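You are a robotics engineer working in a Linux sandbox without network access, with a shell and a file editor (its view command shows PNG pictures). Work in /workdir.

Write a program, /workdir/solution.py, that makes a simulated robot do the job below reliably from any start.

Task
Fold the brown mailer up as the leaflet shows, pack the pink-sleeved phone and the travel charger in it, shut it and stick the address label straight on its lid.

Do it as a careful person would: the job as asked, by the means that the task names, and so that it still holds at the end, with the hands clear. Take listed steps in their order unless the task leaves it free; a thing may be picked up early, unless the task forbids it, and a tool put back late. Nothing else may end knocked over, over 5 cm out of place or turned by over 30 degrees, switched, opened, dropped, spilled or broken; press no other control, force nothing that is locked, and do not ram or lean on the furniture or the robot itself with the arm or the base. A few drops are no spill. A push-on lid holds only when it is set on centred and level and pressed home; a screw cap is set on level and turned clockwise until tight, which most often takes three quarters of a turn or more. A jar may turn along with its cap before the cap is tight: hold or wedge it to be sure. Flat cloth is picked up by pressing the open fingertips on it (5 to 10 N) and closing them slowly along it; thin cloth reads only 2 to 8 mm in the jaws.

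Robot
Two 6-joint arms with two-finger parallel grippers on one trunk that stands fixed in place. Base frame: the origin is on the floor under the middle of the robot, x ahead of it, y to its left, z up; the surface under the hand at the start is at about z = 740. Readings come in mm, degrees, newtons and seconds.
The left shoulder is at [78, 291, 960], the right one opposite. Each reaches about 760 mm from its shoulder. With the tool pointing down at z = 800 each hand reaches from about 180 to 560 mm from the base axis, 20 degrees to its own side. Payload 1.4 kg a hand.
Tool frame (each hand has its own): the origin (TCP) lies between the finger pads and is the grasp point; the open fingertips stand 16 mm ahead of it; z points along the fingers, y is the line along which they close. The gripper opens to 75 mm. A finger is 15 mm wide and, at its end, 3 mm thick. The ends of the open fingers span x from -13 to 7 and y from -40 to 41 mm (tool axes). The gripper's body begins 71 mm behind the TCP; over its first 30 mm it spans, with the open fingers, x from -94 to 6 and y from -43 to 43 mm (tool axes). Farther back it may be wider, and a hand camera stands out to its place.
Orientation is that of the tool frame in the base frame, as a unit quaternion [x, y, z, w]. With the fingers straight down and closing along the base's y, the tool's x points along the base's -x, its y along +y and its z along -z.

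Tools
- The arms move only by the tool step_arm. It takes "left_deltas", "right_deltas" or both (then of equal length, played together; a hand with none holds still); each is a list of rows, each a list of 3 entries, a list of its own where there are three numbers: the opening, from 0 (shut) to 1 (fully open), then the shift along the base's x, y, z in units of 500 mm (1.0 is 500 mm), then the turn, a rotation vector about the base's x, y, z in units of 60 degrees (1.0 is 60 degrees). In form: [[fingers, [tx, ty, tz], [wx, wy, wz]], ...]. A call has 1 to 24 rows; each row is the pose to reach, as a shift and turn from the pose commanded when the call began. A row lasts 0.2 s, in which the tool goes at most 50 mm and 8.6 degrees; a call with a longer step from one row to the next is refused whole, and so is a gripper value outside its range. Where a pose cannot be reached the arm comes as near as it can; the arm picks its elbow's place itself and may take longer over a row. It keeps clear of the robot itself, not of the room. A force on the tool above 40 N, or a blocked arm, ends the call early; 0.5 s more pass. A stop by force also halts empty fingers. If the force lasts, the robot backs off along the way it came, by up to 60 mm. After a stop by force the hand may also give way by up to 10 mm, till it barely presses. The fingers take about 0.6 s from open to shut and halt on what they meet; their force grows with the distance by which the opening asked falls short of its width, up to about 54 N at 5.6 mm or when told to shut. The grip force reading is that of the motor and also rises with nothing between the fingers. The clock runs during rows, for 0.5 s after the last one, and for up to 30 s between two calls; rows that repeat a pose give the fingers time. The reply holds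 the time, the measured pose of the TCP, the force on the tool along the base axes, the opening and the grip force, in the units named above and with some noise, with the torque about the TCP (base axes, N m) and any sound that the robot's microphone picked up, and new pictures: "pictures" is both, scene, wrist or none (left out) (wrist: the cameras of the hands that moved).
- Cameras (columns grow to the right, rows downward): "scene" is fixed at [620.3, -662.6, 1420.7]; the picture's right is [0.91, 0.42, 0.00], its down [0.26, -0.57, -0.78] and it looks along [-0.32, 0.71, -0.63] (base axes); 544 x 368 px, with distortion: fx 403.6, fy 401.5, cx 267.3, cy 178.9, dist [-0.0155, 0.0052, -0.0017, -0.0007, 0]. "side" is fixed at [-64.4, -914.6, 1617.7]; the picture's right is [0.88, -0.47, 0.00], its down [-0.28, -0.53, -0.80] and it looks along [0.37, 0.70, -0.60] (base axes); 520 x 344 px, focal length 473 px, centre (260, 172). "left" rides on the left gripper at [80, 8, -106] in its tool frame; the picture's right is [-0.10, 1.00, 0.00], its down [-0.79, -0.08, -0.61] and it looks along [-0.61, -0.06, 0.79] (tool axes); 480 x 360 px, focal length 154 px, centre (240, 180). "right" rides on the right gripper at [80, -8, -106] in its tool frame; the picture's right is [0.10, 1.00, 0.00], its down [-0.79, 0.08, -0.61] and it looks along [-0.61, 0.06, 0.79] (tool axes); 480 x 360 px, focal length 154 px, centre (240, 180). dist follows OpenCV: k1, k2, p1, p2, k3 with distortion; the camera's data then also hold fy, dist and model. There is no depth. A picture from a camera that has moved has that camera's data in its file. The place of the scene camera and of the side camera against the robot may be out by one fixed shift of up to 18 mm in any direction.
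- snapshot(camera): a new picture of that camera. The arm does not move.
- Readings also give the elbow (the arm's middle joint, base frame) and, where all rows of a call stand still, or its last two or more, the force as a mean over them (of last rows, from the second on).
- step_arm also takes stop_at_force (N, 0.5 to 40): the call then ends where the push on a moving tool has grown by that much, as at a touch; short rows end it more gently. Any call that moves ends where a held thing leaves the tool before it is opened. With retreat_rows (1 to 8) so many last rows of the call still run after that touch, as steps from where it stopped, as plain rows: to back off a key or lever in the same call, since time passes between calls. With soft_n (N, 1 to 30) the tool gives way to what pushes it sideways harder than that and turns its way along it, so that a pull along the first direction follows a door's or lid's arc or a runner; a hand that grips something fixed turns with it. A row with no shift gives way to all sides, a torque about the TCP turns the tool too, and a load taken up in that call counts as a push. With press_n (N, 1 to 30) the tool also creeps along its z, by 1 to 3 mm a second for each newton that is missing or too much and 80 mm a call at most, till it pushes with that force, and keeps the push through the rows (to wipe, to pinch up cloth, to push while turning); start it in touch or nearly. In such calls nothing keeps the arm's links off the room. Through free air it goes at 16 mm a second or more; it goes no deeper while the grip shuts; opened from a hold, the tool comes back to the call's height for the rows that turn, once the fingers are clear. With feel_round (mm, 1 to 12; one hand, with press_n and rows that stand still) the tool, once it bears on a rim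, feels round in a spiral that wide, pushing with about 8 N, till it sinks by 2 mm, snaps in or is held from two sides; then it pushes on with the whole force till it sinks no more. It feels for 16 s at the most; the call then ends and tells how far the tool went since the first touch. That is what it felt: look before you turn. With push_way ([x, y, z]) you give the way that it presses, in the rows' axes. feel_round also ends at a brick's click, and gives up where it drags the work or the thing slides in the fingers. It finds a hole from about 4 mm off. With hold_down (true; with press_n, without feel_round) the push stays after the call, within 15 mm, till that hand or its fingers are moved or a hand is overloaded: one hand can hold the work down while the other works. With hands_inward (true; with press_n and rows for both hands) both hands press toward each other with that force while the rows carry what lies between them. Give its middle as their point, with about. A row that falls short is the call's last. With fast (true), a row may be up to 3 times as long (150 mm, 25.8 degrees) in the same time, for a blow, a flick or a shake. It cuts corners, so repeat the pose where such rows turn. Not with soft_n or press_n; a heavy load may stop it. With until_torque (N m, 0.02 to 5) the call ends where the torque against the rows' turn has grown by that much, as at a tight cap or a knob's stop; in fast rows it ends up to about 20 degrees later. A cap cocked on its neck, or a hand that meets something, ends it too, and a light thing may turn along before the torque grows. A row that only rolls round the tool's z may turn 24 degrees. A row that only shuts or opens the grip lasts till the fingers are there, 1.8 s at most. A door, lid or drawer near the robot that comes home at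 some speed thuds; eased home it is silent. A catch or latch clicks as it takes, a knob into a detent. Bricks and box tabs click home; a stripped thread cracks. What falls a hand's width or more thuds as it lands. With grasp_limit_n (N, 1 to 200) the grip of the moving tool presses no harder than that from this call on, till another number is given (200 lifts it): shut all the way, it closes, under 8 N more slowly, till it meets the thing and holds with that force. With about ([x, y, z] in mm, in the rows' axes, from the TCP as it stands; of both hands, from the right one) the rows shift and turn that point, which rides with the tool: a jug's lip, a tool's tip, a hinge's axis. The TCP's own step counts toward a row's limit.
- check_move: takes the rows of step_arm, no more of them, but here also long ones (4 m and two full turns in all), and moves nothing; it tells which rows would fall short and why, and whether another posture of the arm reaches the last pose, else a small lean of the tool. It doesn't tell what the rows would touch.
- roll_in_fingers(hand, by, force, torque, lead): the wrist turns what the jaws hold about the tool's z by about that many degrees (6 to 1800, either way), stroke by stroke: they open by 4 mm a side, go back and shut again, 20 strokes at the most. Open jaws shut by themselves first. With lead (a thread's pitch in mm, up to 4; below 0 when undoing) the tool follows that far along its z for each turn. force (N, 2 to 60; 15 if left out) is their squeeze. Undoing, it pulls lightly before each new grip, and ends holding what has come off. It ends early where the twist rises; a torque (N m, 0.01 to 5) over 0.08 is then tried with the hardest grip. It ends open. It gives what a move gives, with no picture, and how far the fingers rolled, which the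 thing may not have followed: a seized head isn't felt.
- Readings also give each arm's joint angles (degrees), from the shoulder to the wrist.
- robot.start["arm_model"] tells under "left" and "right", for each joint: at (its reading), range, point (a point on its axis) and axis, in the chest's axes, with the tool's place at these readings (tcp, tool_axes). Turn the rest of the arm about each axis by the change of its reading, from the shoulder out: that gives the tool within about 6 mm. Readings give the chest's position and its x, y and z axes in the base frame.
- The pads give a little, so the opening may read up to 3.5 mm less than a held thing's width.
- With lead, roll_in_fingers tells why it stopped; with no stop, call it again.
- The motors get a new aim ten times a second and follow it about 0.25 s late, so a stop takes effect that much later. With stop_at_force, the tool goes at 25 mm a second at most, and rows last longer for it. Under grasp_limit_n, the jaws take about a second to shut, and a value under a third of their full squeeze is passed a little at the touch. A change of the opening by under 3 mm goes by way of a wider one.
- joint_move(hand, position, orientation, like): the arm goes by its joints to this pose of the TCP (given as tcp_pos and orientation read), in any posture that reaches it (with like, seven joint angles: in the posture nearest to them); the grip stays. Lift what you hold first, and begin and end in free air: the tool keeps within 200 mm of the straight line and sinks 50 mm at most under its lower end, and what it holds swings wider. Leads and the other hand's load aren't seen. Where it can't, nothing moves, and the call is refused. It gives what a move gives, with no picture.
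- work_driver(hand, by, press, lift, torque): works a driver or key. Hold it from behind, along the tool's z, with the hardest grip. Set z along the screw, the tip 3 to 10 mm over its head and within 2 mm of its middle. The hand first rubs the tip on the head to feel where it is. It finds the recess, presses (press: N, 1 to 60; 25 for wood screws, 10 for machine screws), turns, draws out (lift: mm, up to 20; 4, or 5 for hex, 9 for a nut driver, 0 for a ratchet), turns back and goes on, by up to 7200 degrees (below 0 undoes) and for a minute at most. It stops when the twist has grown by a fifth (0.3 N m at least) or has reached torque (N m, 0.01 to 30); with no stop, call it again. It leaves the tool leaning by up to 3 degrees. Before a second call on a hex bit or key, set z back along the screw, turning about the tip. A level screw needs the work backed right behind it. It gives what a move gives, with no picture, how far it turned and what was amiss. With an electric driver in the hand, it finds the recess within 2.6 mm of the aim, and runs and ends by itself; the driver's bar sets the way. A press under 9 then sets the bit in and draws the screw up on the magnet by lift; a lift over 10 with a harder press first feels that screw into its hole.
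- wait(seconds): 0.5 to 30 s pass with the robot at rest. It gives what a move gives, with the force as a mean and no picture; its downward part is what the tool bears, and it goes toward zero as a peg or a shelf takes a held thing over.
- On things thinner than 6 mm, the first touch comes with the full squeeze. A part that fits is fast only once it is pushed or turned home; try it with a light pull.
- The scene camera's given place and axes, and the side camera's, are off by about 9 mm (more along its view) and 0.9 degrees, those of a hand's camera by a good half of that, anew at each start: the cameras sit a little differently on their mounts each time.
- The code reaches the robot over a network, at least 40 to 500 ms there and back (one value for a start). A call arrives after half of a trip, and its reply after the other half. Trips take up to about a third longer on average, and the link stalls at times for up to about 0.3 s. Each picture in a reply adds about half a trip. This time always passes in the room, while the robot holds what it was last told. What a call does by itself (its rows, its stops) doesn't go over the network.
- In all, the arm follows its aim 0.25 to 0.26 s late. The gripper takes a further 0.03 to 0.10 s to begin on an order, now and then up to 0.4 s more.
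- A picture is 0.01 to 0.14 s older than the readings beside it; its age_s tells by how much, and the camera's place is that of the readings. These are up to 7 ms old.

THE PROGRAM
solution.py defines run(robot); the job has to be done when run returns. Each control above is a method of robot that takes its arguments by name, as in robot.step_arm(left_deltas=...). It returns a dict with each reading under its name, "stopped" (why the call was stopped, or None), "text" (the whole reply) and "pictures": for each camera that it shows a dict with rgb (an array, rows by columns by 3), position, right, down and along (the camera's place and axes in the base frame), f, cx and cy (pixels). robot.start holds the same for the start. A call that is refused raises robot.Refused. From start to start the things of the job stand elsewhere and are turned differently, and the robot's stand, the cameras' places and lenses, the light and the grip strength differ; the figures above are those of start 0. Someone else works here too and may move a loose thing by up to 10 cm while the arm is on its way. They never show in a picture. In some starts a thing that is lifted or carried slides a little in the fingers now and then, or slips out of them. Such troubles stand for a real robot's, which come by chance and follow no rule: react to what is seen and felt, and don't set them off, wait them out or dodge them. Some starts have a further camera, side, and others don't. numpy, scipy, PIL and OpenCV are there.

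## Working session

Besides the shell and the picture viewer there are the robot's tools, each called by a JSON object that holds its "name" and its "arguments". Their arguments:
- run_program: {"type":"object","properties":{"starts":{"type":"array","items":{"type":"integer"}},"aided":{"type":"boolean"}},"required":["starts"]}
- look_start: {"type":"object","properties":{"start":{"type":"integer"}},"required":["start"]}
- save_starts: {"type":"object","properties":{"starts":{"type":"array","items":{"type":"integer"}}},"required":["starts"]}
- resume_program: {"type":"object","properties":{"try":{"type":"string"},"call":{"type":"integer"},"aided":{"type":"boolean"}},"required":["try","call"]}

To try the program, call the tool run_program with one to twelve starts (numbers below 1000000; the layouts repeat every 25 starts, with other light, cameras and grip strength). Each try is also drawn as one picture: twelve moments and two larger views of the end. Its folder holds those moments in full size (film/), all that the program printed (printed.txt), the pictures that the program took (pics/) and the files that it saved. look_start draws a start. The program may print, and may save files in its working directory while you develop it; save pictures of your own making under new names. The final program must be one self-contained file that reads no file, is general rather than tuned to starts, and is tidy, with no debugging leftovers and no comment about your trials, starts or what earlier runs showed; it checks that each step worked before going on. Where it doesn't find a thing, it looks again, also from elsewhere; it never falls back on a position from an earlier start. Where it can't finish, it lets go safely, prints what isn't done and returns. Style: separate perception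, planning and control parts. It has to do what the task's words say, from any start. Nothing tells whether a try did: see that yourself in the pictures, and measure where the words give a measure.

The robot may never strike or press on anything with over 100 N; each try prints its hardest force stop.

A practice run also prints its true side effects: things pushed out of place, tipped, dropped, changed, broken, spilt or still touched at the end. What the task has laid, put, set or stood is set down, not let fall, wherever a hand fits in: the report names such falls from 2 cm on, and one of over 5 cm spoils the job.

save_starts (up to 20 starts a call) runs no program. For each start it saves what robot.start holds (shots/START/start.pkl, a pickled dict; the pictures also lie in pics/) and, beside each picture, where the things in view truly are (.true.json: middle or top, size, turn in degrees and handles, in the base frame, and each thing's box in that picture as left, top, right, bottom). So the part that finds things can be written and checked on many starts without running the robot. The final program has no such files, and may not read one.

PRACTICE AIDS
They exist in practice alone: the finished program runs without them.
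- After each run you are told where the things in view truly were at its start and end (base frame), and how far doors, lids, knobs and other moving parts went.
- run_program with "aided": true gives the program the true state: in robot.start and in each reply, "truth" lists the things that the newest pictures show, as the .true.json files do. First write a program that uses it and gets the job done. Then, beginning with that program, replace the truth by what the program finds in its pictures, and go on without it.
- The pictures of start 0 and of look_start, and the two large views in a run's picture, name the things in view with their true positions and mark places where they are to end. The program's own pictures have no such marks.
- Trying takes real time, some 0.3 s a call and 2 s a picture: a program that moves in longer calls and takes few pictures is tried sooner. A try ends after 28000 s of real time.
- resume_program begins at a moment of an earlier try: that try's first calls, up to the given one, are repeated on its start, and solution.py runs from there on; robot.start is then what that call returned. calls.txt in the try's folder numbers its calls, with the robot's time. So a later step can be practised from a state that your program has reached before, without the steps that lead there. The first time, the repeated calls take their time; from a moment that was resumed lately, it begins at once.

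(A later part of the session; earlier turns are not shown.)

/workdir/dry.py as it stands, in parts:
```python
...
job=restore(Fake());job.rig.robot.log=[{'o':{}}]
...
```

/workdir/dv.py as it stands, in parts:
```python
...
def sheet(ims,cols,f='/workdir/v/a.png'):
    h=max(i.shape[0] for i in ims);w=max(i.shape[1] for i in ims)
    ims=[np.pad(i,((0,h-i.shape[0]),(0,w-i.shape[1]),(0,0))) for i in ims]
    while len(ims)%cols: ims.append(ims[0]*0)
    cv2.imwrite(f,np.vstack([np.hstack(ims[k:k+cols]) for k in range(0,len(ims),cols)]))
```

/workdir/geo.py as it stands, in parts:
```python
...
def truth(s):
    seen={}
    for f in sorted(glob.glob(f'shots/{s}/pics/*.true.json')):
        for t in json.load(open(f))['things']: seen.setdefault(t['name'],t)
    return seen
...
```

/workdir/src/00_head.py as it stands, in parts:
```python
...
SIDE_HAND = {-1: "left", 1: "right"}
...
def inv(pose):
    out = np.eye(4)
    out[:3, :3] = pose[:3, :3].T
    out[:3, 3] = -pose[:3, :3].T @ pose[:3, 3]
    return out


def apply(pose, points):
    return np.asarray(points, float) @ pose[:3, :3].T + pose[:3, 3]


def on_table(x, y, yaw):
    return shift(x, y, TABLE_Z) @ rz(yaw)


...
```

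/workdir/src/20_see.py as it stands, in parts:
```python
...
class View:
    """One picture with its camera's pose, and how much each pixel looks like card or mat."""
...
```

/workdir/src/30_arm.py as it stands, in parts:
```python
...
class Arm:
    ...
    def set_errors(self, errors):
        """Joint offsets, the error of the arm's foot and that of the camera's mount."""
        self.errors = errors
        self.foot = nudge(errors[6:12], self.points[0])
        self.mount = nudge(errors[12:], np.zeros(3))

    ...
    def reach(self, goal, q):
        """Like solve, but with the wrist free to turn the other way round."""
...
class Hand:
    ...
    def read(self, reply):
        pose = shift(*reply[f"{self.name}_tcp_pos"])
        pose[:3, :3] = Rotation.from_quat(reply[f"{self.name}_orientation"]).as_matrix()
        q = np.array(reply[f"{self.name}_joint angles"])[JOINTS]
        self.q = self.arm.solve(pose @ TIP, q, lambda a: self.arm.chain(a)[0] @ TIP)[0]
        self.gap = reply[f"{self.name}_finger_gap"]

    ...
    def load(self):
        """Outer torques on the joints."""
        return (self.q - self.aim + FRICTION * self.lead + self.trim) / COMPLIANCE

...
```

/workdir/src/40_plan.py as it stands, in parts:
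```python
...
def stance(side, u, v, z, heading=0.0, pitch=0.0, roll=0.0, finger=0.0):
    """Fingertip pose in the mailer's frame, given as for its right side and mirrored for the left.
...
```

View /workdir/v/b.png

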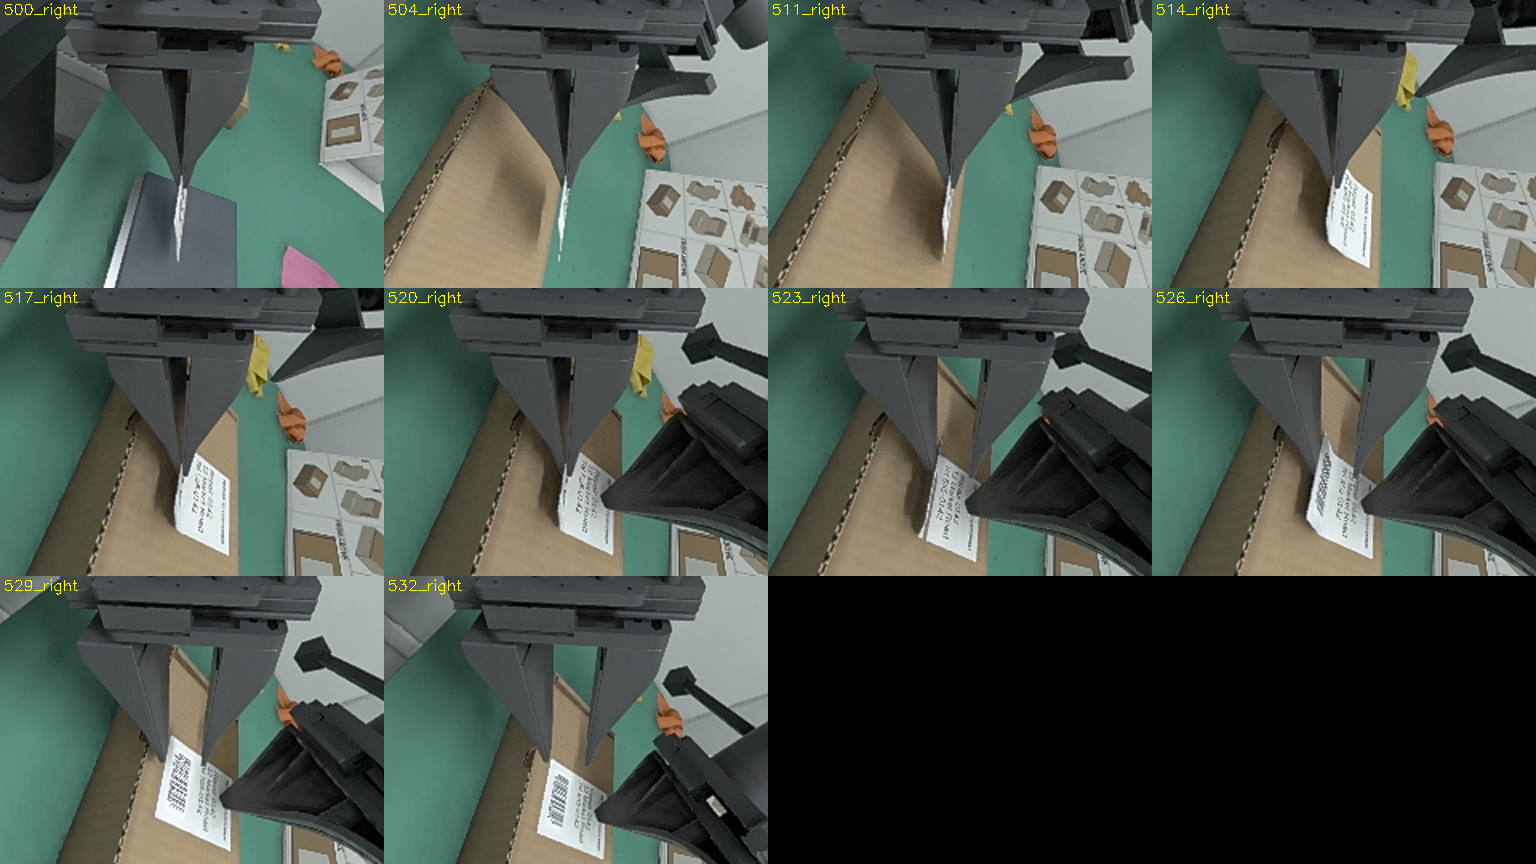

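```bash
cd /workdir
cat lay.py; python3 - <<'E'
import pickle
P=pickle.load(open('poses.pkl','rb'));print(type(P));print(P if not hasattr(P,'items') else list(P.items())[:2])
E
ls v | head -50; cat dv.py
```

```text
exec(open('dv.py').read());import geo
ims=[];res=3.4
for s in range(25):
    st=geo.load(s);T=geo.truth(s);pic=st['pictures'];c=pic['side'] if 'side' in pic else pic['scene']
    I=geo.top(pic['scene'],130,900,-600,600,res)[...,::-1].copy();I=(255*(I/255.)**.75).astype(np.uint8)
    P=lambda p:np.int32(np.c_[(600-p[:,1])/res,(900-p[:,0])/res])
    for n,col in (('brown mailer',0),('pink-sleeved phone',(255,0,255)),('travel charger',(255,255,255)),('address label',(0,255,255))):
        if n not in T: continue
        t=T[n]
        if col==0:
            for ol in Mailer((*t['centre'][:2],t['yaw'])).outlines(): cv2.polylines(I,[P(ol)],True,(255,100,0))
        else:
            a,b=np.array(t['size'][:2])/2;cv2.polylines(I,[P(apply(on_table(*t['centre'][:2],t['yaw']),[(a,b,0),(a,-b,0),(-a,-b,0),(-a,b,0)]))],True,col)
    cv2.drawMarker(I,tuple(P(np.array([[400.,0]]))[0].tolist()),(0,0,255),0,10)
    cv2.putText(I,str(s),(3,14),0,.5,(0,255,255));ims.append(I)
sheet(ims,5)
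<class 'dict'>
[(0, [np.float64(465.5106082623184), np.float64(80.34474622946712), np.float64(1.6768920756138377)]), (1, [np.float64(432.76552333708224), np.float64(-201.35967339036472), np.float64(-1.0256080477882885)])]
a.png
b.png
leaflet.png
m0.png
m1.png
m2.png
import pickle,glob
for f in ['00_head','10_model','20_see']: exec(open(f'/workdir/src/{f}.py').read())
np.set_printoptions(precision=1,suppress=True,linewidth=200)
def rlog(n,s=None): return pickle.load(open(sorted(glob.glob(f'/workdir/runs/{n:03d}_start{"*" if s is None else s}'))[0]+'/log.pkl','rb'))
def tool(o,h):
    T=shift(*o[h+'_tcp_pos']);T[:3,:3]=Rotation.from_quat(o[h+'_orientation']).as_matrix();return T
def draw(view,mailer,con=None,k=2):
    I=cv2.resize((255*(view.rgb[...,::-1]/255.)**.75).astype(np.uint8),None,fx=k,fy=k,interpolation=cv2.INTER_CUBIC)
    P=lambda p:tuple(np.round(((p+.5)*k-.5)*8).astype(int).tolist())
    for ol in mailer.outlines():
        for a,b in zip(ol,np.roll(ol,-1,0)):
            pts=a+(b-a)*np.linspace(0,1,12)[:,None];ok=view.sees(pts,-100);px=view.project(pts[ok])
            for p,q in zip(px,px[1:]): cv2.line(I,P(p),P(q),(255,80,0),1,cv2.LINE_AA,3)
    if con is not None:
        for p in con.edges[con.found]: cv2.circle(I,P(p),10,(0,0,255),-1,cv2.LINE_AA,3)
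    return I[::-1,::-1].copy() if view.name in HANDS else I
def sheet(ims,cols,f='/workdir/v/a.png'):
    h=max(i.shape[0] for i in ims);w=max(i.shape[1] for i in ims)
    ims=[np.pad(i,((0,h-i.shape[0]),(0,w-i.shape[1]),(0,0))) for i in ims]
    while len(ims)%cols: ims.append(ims[0]*0)
    cv2.imwrite(f,np.vstack([np.hstack(ims[k:k+cols]) for k in range(0,len(ims),cols)]))
```

```bash
cd /workdir && python3 lay.py && python3 - <<'E'
import geo,pickle,numpy as np
P=pickle.load(open('poses.pkl','rb'))
for s in range(25):
    T=geo.truth(s);f=lambda n:'%4.0f %4.0f %4.0f'%(*T[n]['centre'][:2],T[n]['yaw']) if n in T else '   -    -    -'
    print('%2d'%s,'box',f('brown mailer'),' ph',f('pink-sleeved phone'),' ch',f('travel charger'),' lab',f('address label'),'side' in geo.load(s)['pictures'])
E
```

```text
 0 box  465   80   96  ph  312  358  101  ch  215  243   48  lab  313 -327  -85 True
 1 box  433 -201  -59  ph  493  304   91  ch  511   95  175  lab  301 -481  -80 True
 2 box  395  -31  -90  ph  289  353   93  ch  466  368  -29  lab  326 -352  -87 True
 3 box  405   33  -97  ph  470  474  -42  ch  377  301 -147  lab  386 -332 -116 True
 4 box  514   86  160  ph  442  330  -39  ch  559  335  -98  lab  412 -398 -125 True
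 5 box  424   85  -90  ph  377  398 -102  ch  531  326 -129  lab  438 -289  -64 True
 6 box  521  -64   38  ph  535  202  153  ch  451  310    8  lab  435 -446  -85 True
 7 box  478   49  179  ph  341  196   43  ch  361  309   -6  lab  248 -292  -61 True
 8 box  450  -41  -64  ph  418  342  -82  ch  527  249  -69  lab  467 -341  -82 True
 9 box  350   92  -68  ph  472  357   17  ch  337  366   69  lab  356 -334  -77 True
10 box  480  -20 -150  ph  393  413 -150  ch  509  222  -32  lab  356 -456  -62 True
11 box  477   48  -54  ph  429  484 -128  ch  437  301    4  lab  438 -191 -117 True
12 box  508  -56   87  ph  363  241  168  ch  424  139  139  lab  352 -476 -102 True
13 box  458   -6  -34  ph  290  374 -107  ch  458  419  136  lab  387 -311  -65 True
14 box  420  -90  -86  ph  322  374  -86  ch  453  190  -63  lab  322 -439  -91 True
15 box  425    5  -84  ph  405  371 -124  ch  519  326 -158  lab  362 -275 -114 True
16 box  521    8  134  ph  376  262  159  ch  549  286 -119  lab  341 -324  -98 True
17 box  378   92  -89  ph  335  391   88  ch  476  354   65  lab  330 -287  -82 True
18 box  475 -107  -48  ph  353  182  115  ch  462  147   81  lab  402 -392 -121 True
19 box  480   66 -152  ph  331  246  101  ch  452  325   29  lab  294 -356  -89 True
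20 box  459  -73  -74  ph  631  177   47  ch  497  285 -159  lab  415 -405  -89 True
21 box  411  -96 -129  ph  305  146 -111  ch  304  313  -79  lab  329 -454  -59 True
22 box  411  -37   62  ph  293  322  -48  ch  438  276  151  lab  275 -352 -103 True
23 box  364   64 -110  ph  339  480  176  ch  277  317 -107  lab  348 -296  -84 True
24 box  478 -124  -32  ph  321  112  109  ch  489  174  164  lab  308 -375 -118 True
```

View /workdir/v/a.png

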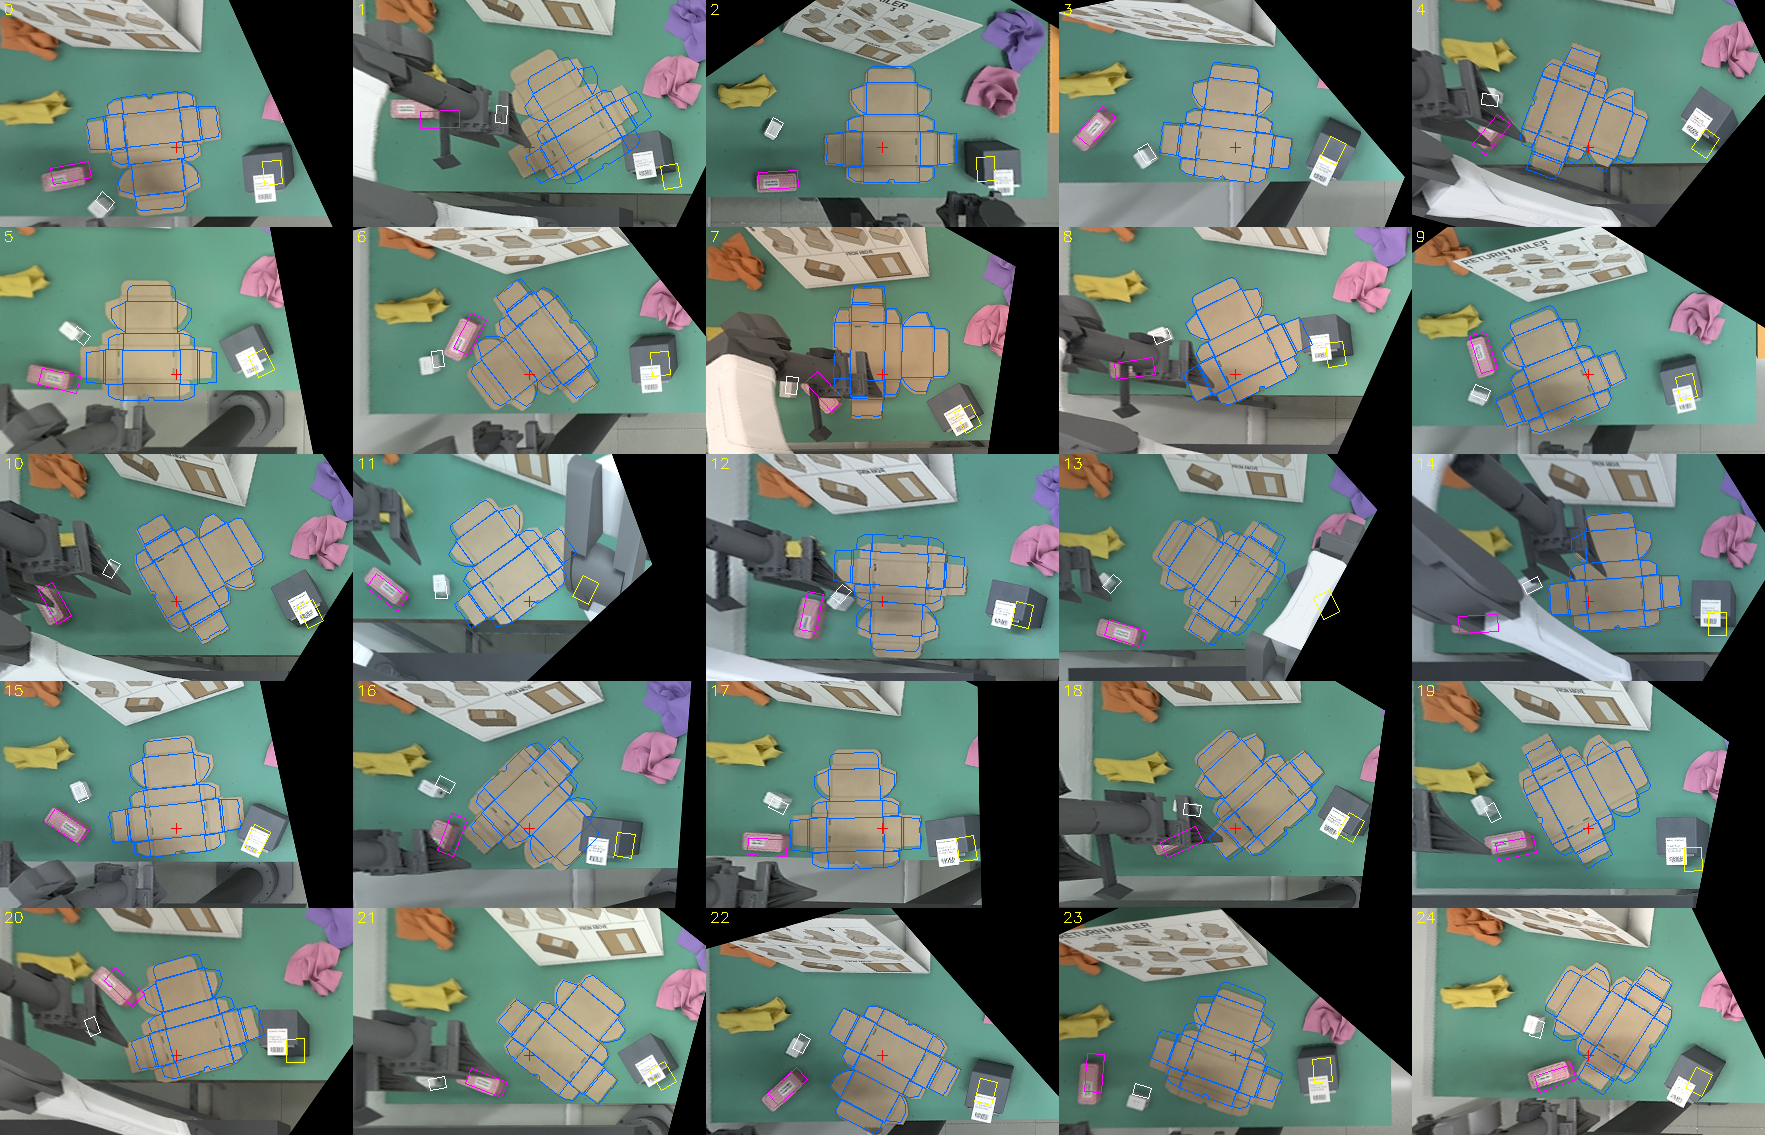

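```bash
cd /workdir && cat > t12.py <<'E'
exec(open('dv.py').read());import geo
ims=[]
for s in range(25):
    st=geo.load(s);T=geo.truth(s)
    print(s,np.round(st['left_tcp_pos']),np.round(st['right_tcp_pos']),np.round(st['left_orientation'],2),np.round(st['pictures']['scene']['position']),np.round(st['chest position']), (np.round(apply(inv(on_table(*T['address label']['centre'][:2],T['address label']['yaw'])),T['label feeder']['centre'])),T['label feeder']['size']) if 'label feeder' in T else '')
    if s in (1,7,11,14,16,20):
        for c in ('left','right','scene'):
            I=st['pictures'][c]['rgb'][...,::-1];I=I[::-1,::-1] if c!='scene' else I
            ims.append((255*(I/255.)**.75).astype(np.uint8)[:360,:480])
sheet([cv2.resize(i,None,fx=.62,fy=.62,interpolation=cv2.INTER_AREA) for i in ims],6)
E
python3 t12.py
```

```text
0 [ 286.  172. 1018.] [266. -61. 956.] [ 0.  1. -0.  0.] [ 620. -663. 1421.] [  0.  -0. 960.] 
1 [298. 406. 955.] [ 292. -265. 1004.] [-0.  1.  0.  0.] [   18. -1018.  1741.] [  0.   0. 960.] (array([ 0., 43., 37.]), [120.0, 118.0, 75.0])
2 [292. 161. 992.] [323. -83. 956.] [ 0.  1. -0.  0.] [ 807.  496. 1662.] [  0.  -0. 960.] 
3 [ 281.  184. 1015.] [ 291. -414.  989.] [-0.  1. -0.  0.] [ 900. -597. 1391.] [  0.  -0. 960.] (array([ 0., 42., 37.]), [120.0, 118.0, 75.0])
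4 [326. 223. 982.] [ 260.  -82. 1015.] [ 0.  1. -0.  0.] [  36. -671. 1414.] [ -0.   0. 960.] 
5 [326. 223. 992.] [269. -37. 957.] [ 0.  1. -0.  0.] [ 574. -559. 1622.] [ -0.   0. 960.] 
6 [270. 456. 999.] [ 365. -219.  956.] [-0.  1.  0.  0.] [ 836. -739. 1549.] [ -0.   0. 960.] (array([ 1., 43., 37.]), [120.0, 118.0, 75.0])
7 [322. 231. 956.] [ 313. -114.  956.] [0. 1. 0. 0.] [ 243. -616. 1585.] [ -0.   0. 960.] (array([ 0., 43., 37.]), [120.0, 118.0, 75.0])
8 [355. 171. 957.] [ 318. -102.  957.] [ 0.  1. -0.  0.] [ 171. -952. 1662.] [ -0.  -0. 960.] 
9 [ 205.  510. 1017.] [268. -54. 976.] [-0.  1.  0.  0.] [ 807. -362. 1712.] [ -0.  -0. 960.] (array([ 1., 43., 37.]), [120.0, 118.0, 75.0])
10 [309. 122. 956.] [ 315. -110.  992.] [ 0.  1. -0.  0.] [  64. -760. 1459.] [  0.   0. 960.] 
11 [353. 232. 956.] [ 296. -404.  954.] [ 0.  1. -0. -0.] [-130. -377. 1537.] [ -0.  -0. 960.] (array([-0., 42., 37.]), [120.0, 118.0, 75.0])
12 [317. 108. 988.] [ 352. -178.  956.] [ 0.  1. -0.  0.] [   46. -1185.  1533.] [  0.  -0. 960.] 
13 [ 326.  223. 1001.] [ 286. -422.  954.] [0. 1. 0. 0.] [ 110. -448. 1694.] [  0.   0. 960.] (array([-0., 42., 37.]), [120.0, 118.0, 75.0])
14 [310. 123. 956.] [ 347. -186.  956.] [ 0.  1. -0.  0.] [ -35. -671. 1475.] [  0.  -0. 960.] 
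15 [ 317.  235. 1003.] [263. -67. 993.] [ 0.  1. -0.  0.] [ 535. -588. 1656.] [  0.  -0. 960.] (array([ 1., 43., 37.]), [120.0, 118.0, 75.0])
16 [307. 130. 957.] [ 313. -107.  956.] [ 0.  1. -0.  0.] [  361. -1148.  1581.] [  0.  -0. 960.] (array([-0., 43., 37.]), [120.0, 118.0, 75.0])
17 [ 278.  276. 1017.] [268. -52. 956.] [ 0.  1. -0. -0.] [ 478. -750. 1352.] [  0.  -0. 960.] (array([-1., 43., 37.]), [120.0, 118.0, 75.0])
18 [269.  50. 983.] [ 351. -175.  958.] [ 0.  1. -0.  0.] [ 348. -792. 1426.] [  0.   0. 960.] (array([-0., 43., 37.]), [120.0, 118.0, 75.0])
19 [ 291.  163. 1004.] [ 264.  -69. 1010.] [ 0.  1. -0.  0.] [ 206. -762. 1399.] [ -0.  -0. 960.] (array([-0., 43., 37.]), [120.0, 118.0, 75.0])
20 [272. 455. 955.] [ 309. -124. 1003.] [-0.  1.  0. -0.] [ -60. -933. 1630.] [ -0.   0. 960.] 
21 [266.  59. 957.] [ 286. -172. 1001.] [ 0.  1. -0. -0.] [ 241. -834. 1457.] [  0.   0. 960.] 
22 [304. 139. 956.] [ 257.  -96. 1019.] [0. 1. 0. 0.] [ 779. -570. 1488.] [  0.  -0. 960.] 
23 [309. 247. 982.] [270. -44. 956.] [0. 1. 0. 0.] [ 785. -401. 1599.] [  0.  -0. 960.] 
24 [269.  50. 957.] [ 322. -228.  979.] [0. 1. 0. 0.] [ 830. -996. 1683.] [  0.  -0. 960.] (array([-0., 43., 37.]), [120.0, 118.0, 75.0])
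```

View /workdir/v/a.png

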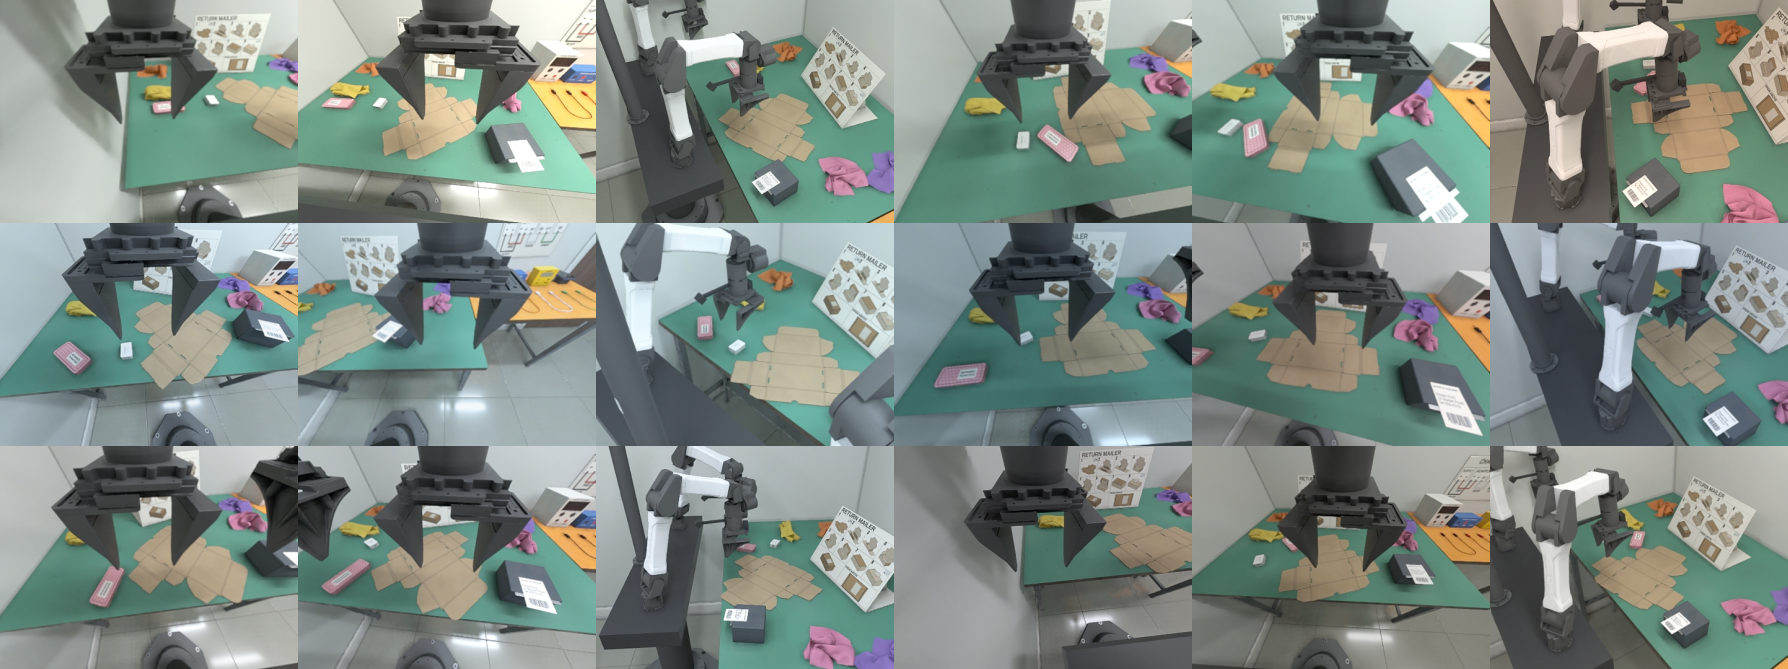

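```bash
cd /workdir && cat > t13.py <<'E'
exec(open('dv.py').read());import geo,json
ims=[];stat={}
for s in range(25):
    st=geo.load(s)
    for n,cam in (('pink-sleeved phone','left'),('travel charger','left'),('address label','right')):
        f=glob.glob(f'shots/{s}/pics/*{cam}.true.json')[0];T={t['name']:t for t in json.load(open(f))['things']}
        if n not in T or 'box' not in T[n]: continue
        V=View(cam,st['pictures'][cam]);l,t,r,b=T[n]['box'];cx,cy=(l+r)//2,(t+b)//2
        if s%2==0:
            k=max(r-l,b-t)//2+14;I=np.pad(V.rgb,((99,99),(99,99),(0,0)))[cy+99-k:cy+99+k,cx+99-k:cx+99+k][::-1,::-1,::-1]
            ims.append(cv2.resize(np.ascontiguousarray(I),(150,150),interpolation=cv2.INTER_CUBIC))
        m=np.zeros(V.mat.shape,bool);m[t:b,l:r]=1;m&=V.tint[...,0]>-.25
        if m.sum()>20: stat.setdefault(n,[]).append(np.r_[np.percentile(V.tint[m],(25,50,85),axis=0).T.ravel(),np.percentile(V.light[m],(25,50,85))])
np.set_printoptions(precision=2)
for n,a in stat.items(): print(n,'\n',np.percentile(a,(5,50,95),axis=0))
sheet(ims,11)
E
python3 t13.py
```

```text
pink-sleeved phone 
 [[ 0.02  0.18  0.34 -0.03  0.02  0.06  0.44  0.8   0.98]
 [ 0.14  0.34  0.4  -0.01  0.06  0.08  0.82  0.98  1.22]
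 [ 0.17  0.37  0.42  0.01  0.07  0.09  0.94  1.16  1.47]]
travel charger 
 [[-0.08 -0.03  0.   -0.04 -0.02 -0.01  0.8   1.27  1.5 ]
 [-0.04 -0.    0.01 -0.03 -0.01 -0.    1.12  1.57  1.75]
 [-0.01  0.02  0.03 -0.01  0.    0.01  1.49  1.77  1.92]]
address label 
 [[-0.06 -0.01 -0.   -0.06 -0.05  0.02  0.56  1.14  1.54]
 [-0.04  0.02  0.03 -0.02 -0.01  0.05  0.79  1.62  1.78]
 [-0.    0.05  0.08  0.03  0.04  0.08  1.15  1.79  2.09]]
```

View /workdir/v/a.png

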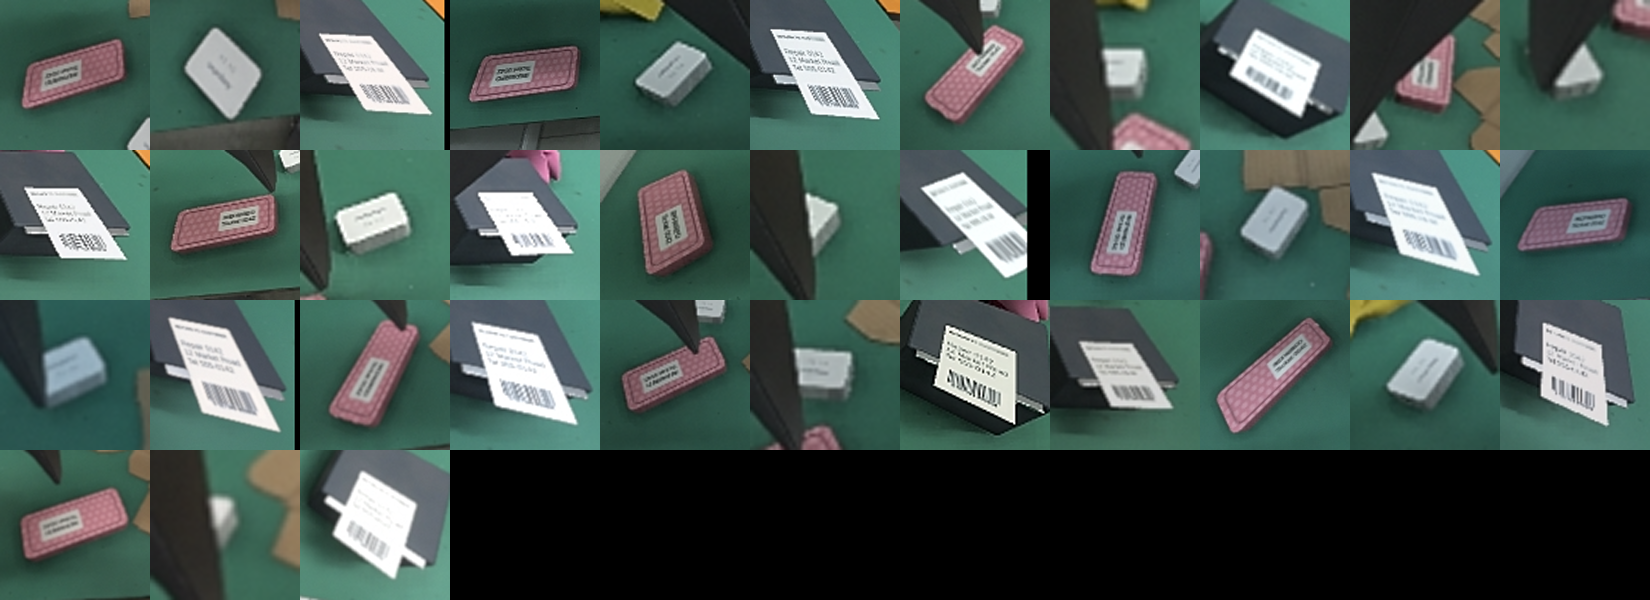

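```bash
cd /workdir && cat > t14.py <<'E'
import sys;sys.argv=['x']
exec(open('dry.py').read().split("if __name__")[0])
for side,name in SIDE_HAND.items():
  if side<0: continue
  A=job.rig[name].arm;A.set_errors(np.zeros(18))
  for turns in ((45,0,0),(30,8,0),(70,0,0)):
    print(name,turns)
    for x in range(600,230,-40):
        row=''
        for y in range(-400,281,40):
            P=on_table(x,y,-90)@stance(side,0,0,0,*turns);q,m=A.reach(P,np.array([40,40,90,30,80,-45.])*1)
            mg=np.minimum(q-A.limits[0],A.limits[1]-q)
            row+='   .  ' if m>1 else ' %3.0f:%d'%(mg.min(),mg.argmin())
        print(x,row)
print('   ',' '.join('%5d'%y for y in range(-400,281,40)))
E
python3 t14.py
```

```text
right (45, 0, 0)
600    .     .     .     .     .     .     .     .     .     .     .     .     .     .     .     .     .     .  
560    9:3   9:3  10:3   8:3   .     .     .     .     .     .     .     .     .     .     .     .     .     .  
520   29:3  30:3  30:3  30:3  28:3  25:3  19:3   .     .     .     .     .     .     .     .     .     .     .  
480   39:3  40:3  40:3  39:3  38:3  36:3  32:3  28:3  21:3   .     .     .     .     .     .     .     .     .  
440   46:3  47:3  47:3  47:3  45:3  43:3  41:3  37:3  33:3  26:3  13:3   .     .     .     .     .     .     .  
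400   52:3  53:3  53:3  53:3  52:3  50:3  47:3  44:3  40:3  35:3  28:3  16:3   .     .     .     .     .     .  
360   58:3  57:2  57:2  58:3  57:3  55:3  53:3  50:3  46:3  42:3  36:3  28:3  13:3   .     .     .     .     .  
320   48:2  46:2  46:2  47:2  50:2  54:2  58:3  55:3  51:3  47:3  42:3  35:3  26:3   .     .     .     .     .  
280   38:2  36:2  36:2  37:2  40:2  44:2  50:2  56:2  55:3  51:3  46:3  40:3  33:3  21:3   .     .     .     .  
240   29:2  27:2  26:2  28:2  31:2  36:2  41:2  48:2  56:2  55:3  50:3  44:3  37:3  28:3   .     .     .     .  
right (30, 8, 0)
600    .     .     .     .     .     .     .     .     .     .     .     .     .     .     .     .     .     .  
560   27:3  30:3  32:3  32:3  30:3  28:3  22:3   .     .     .     .     .     .     .     .     .     .     .  
520   40:3  42:3  43:3  43:3  42:3  41:3  38:3  34:3  28:3   .     .     .     .     .     .     .     .     .  
480   48:3  50:3  51:3  51:3  50:3  49:3  47:3  44:3  40:3  34:3  24:3   .     .     .     .     .     .     .  
440   54:3  56:3  57:3  57:3  57:3  56:3  54:3  51:3  48:3  43:3  37:3  28:3   .     .     .     .     .     .  
400   60:3  62:3  62:2  62:2  63:3  61:3  60:3  57:3  54:3  50:3  45:3  38:3  28:3   .     .     .     .     .  
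360   54:2  52:2  51:2  51:2  52:2  55:2  60:2  62:3  59:3  55:3  50:3  45:3  37:3  24:3   .     .     .     .  
320   44:2  42:2  40:2  40:2  42:2  45:2  50:2  55:2  62:2  60:3  55:3  50:3  43:3  34:3   .     .     .     .  
280   35:2  32:2  30:2  31:2  33:2  36:2  41:2  47:2  54:2  62:2  59:3  53:3  47:3  39:3  28:3   .     .     .  
240   26:2  23:2  21:2  21:2  24:2  27:2  33:2  39:2  47:2  55:2  62:3  56:3  50:3  43:3  33:3   .     .     .  
right (70, 0, 0)
600    .     .     .     .     .     .     .     .     .     .     .     .     .     .     .     .     .     .  
560   22:3  23:3  23:3  21:3  17:3   8:3   .     .     .     .     .     .     .     .     .     .     .     .  
520   34:3  35:3  35:3  34:3  32:3  29:3  25:3  17:3   .     .     .     .     .     .     .     .     .     .  
480   41:5  43:3  43:3  42:3  41:3  39:3  36:3  31:3  25:3  13:3   .     .     .     .     .     .     .     .  
440   40:5  46:5  50:3  49:3  48:3  46:3  43:3  39:3  35:3  29:3  18:3   .     .     .     .     .     .     .  
400   39:5  46:5  52:5  55:3  54:3  52:3  49:3  46:3  42:3  37:3  30:3  19:3   .     .     .     .     .     .  
360   38:5  45:5  52:2  54:2  57:2  57:3  54:3  51:3  47:3  43:3  37:3  29:3  15:3   .     .     .     .     .  
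320   37:5  42:2  42:2  44:2  47:2  51:2  57:2  56:3  52:3  47:3  42:3  35:3  26:3   .     .     .     .     .  
280   33:2  32:2  32:2  34:2  37:2  42:2  48:2  55:2  56:3  51:3  46:3  40:3  32:3  20:3   .     .     .     .  
240   24:2  22:2  23:2  25:2  28:2  34:2  40:2  47:2  56:2  55:3  50:3  44:3  37:3  27:3   .     .     .     .  
     -400  -360  -320  -280  -240  -200  -160  -120   -80   -40     0    40    80   120   160   200   240   280
```

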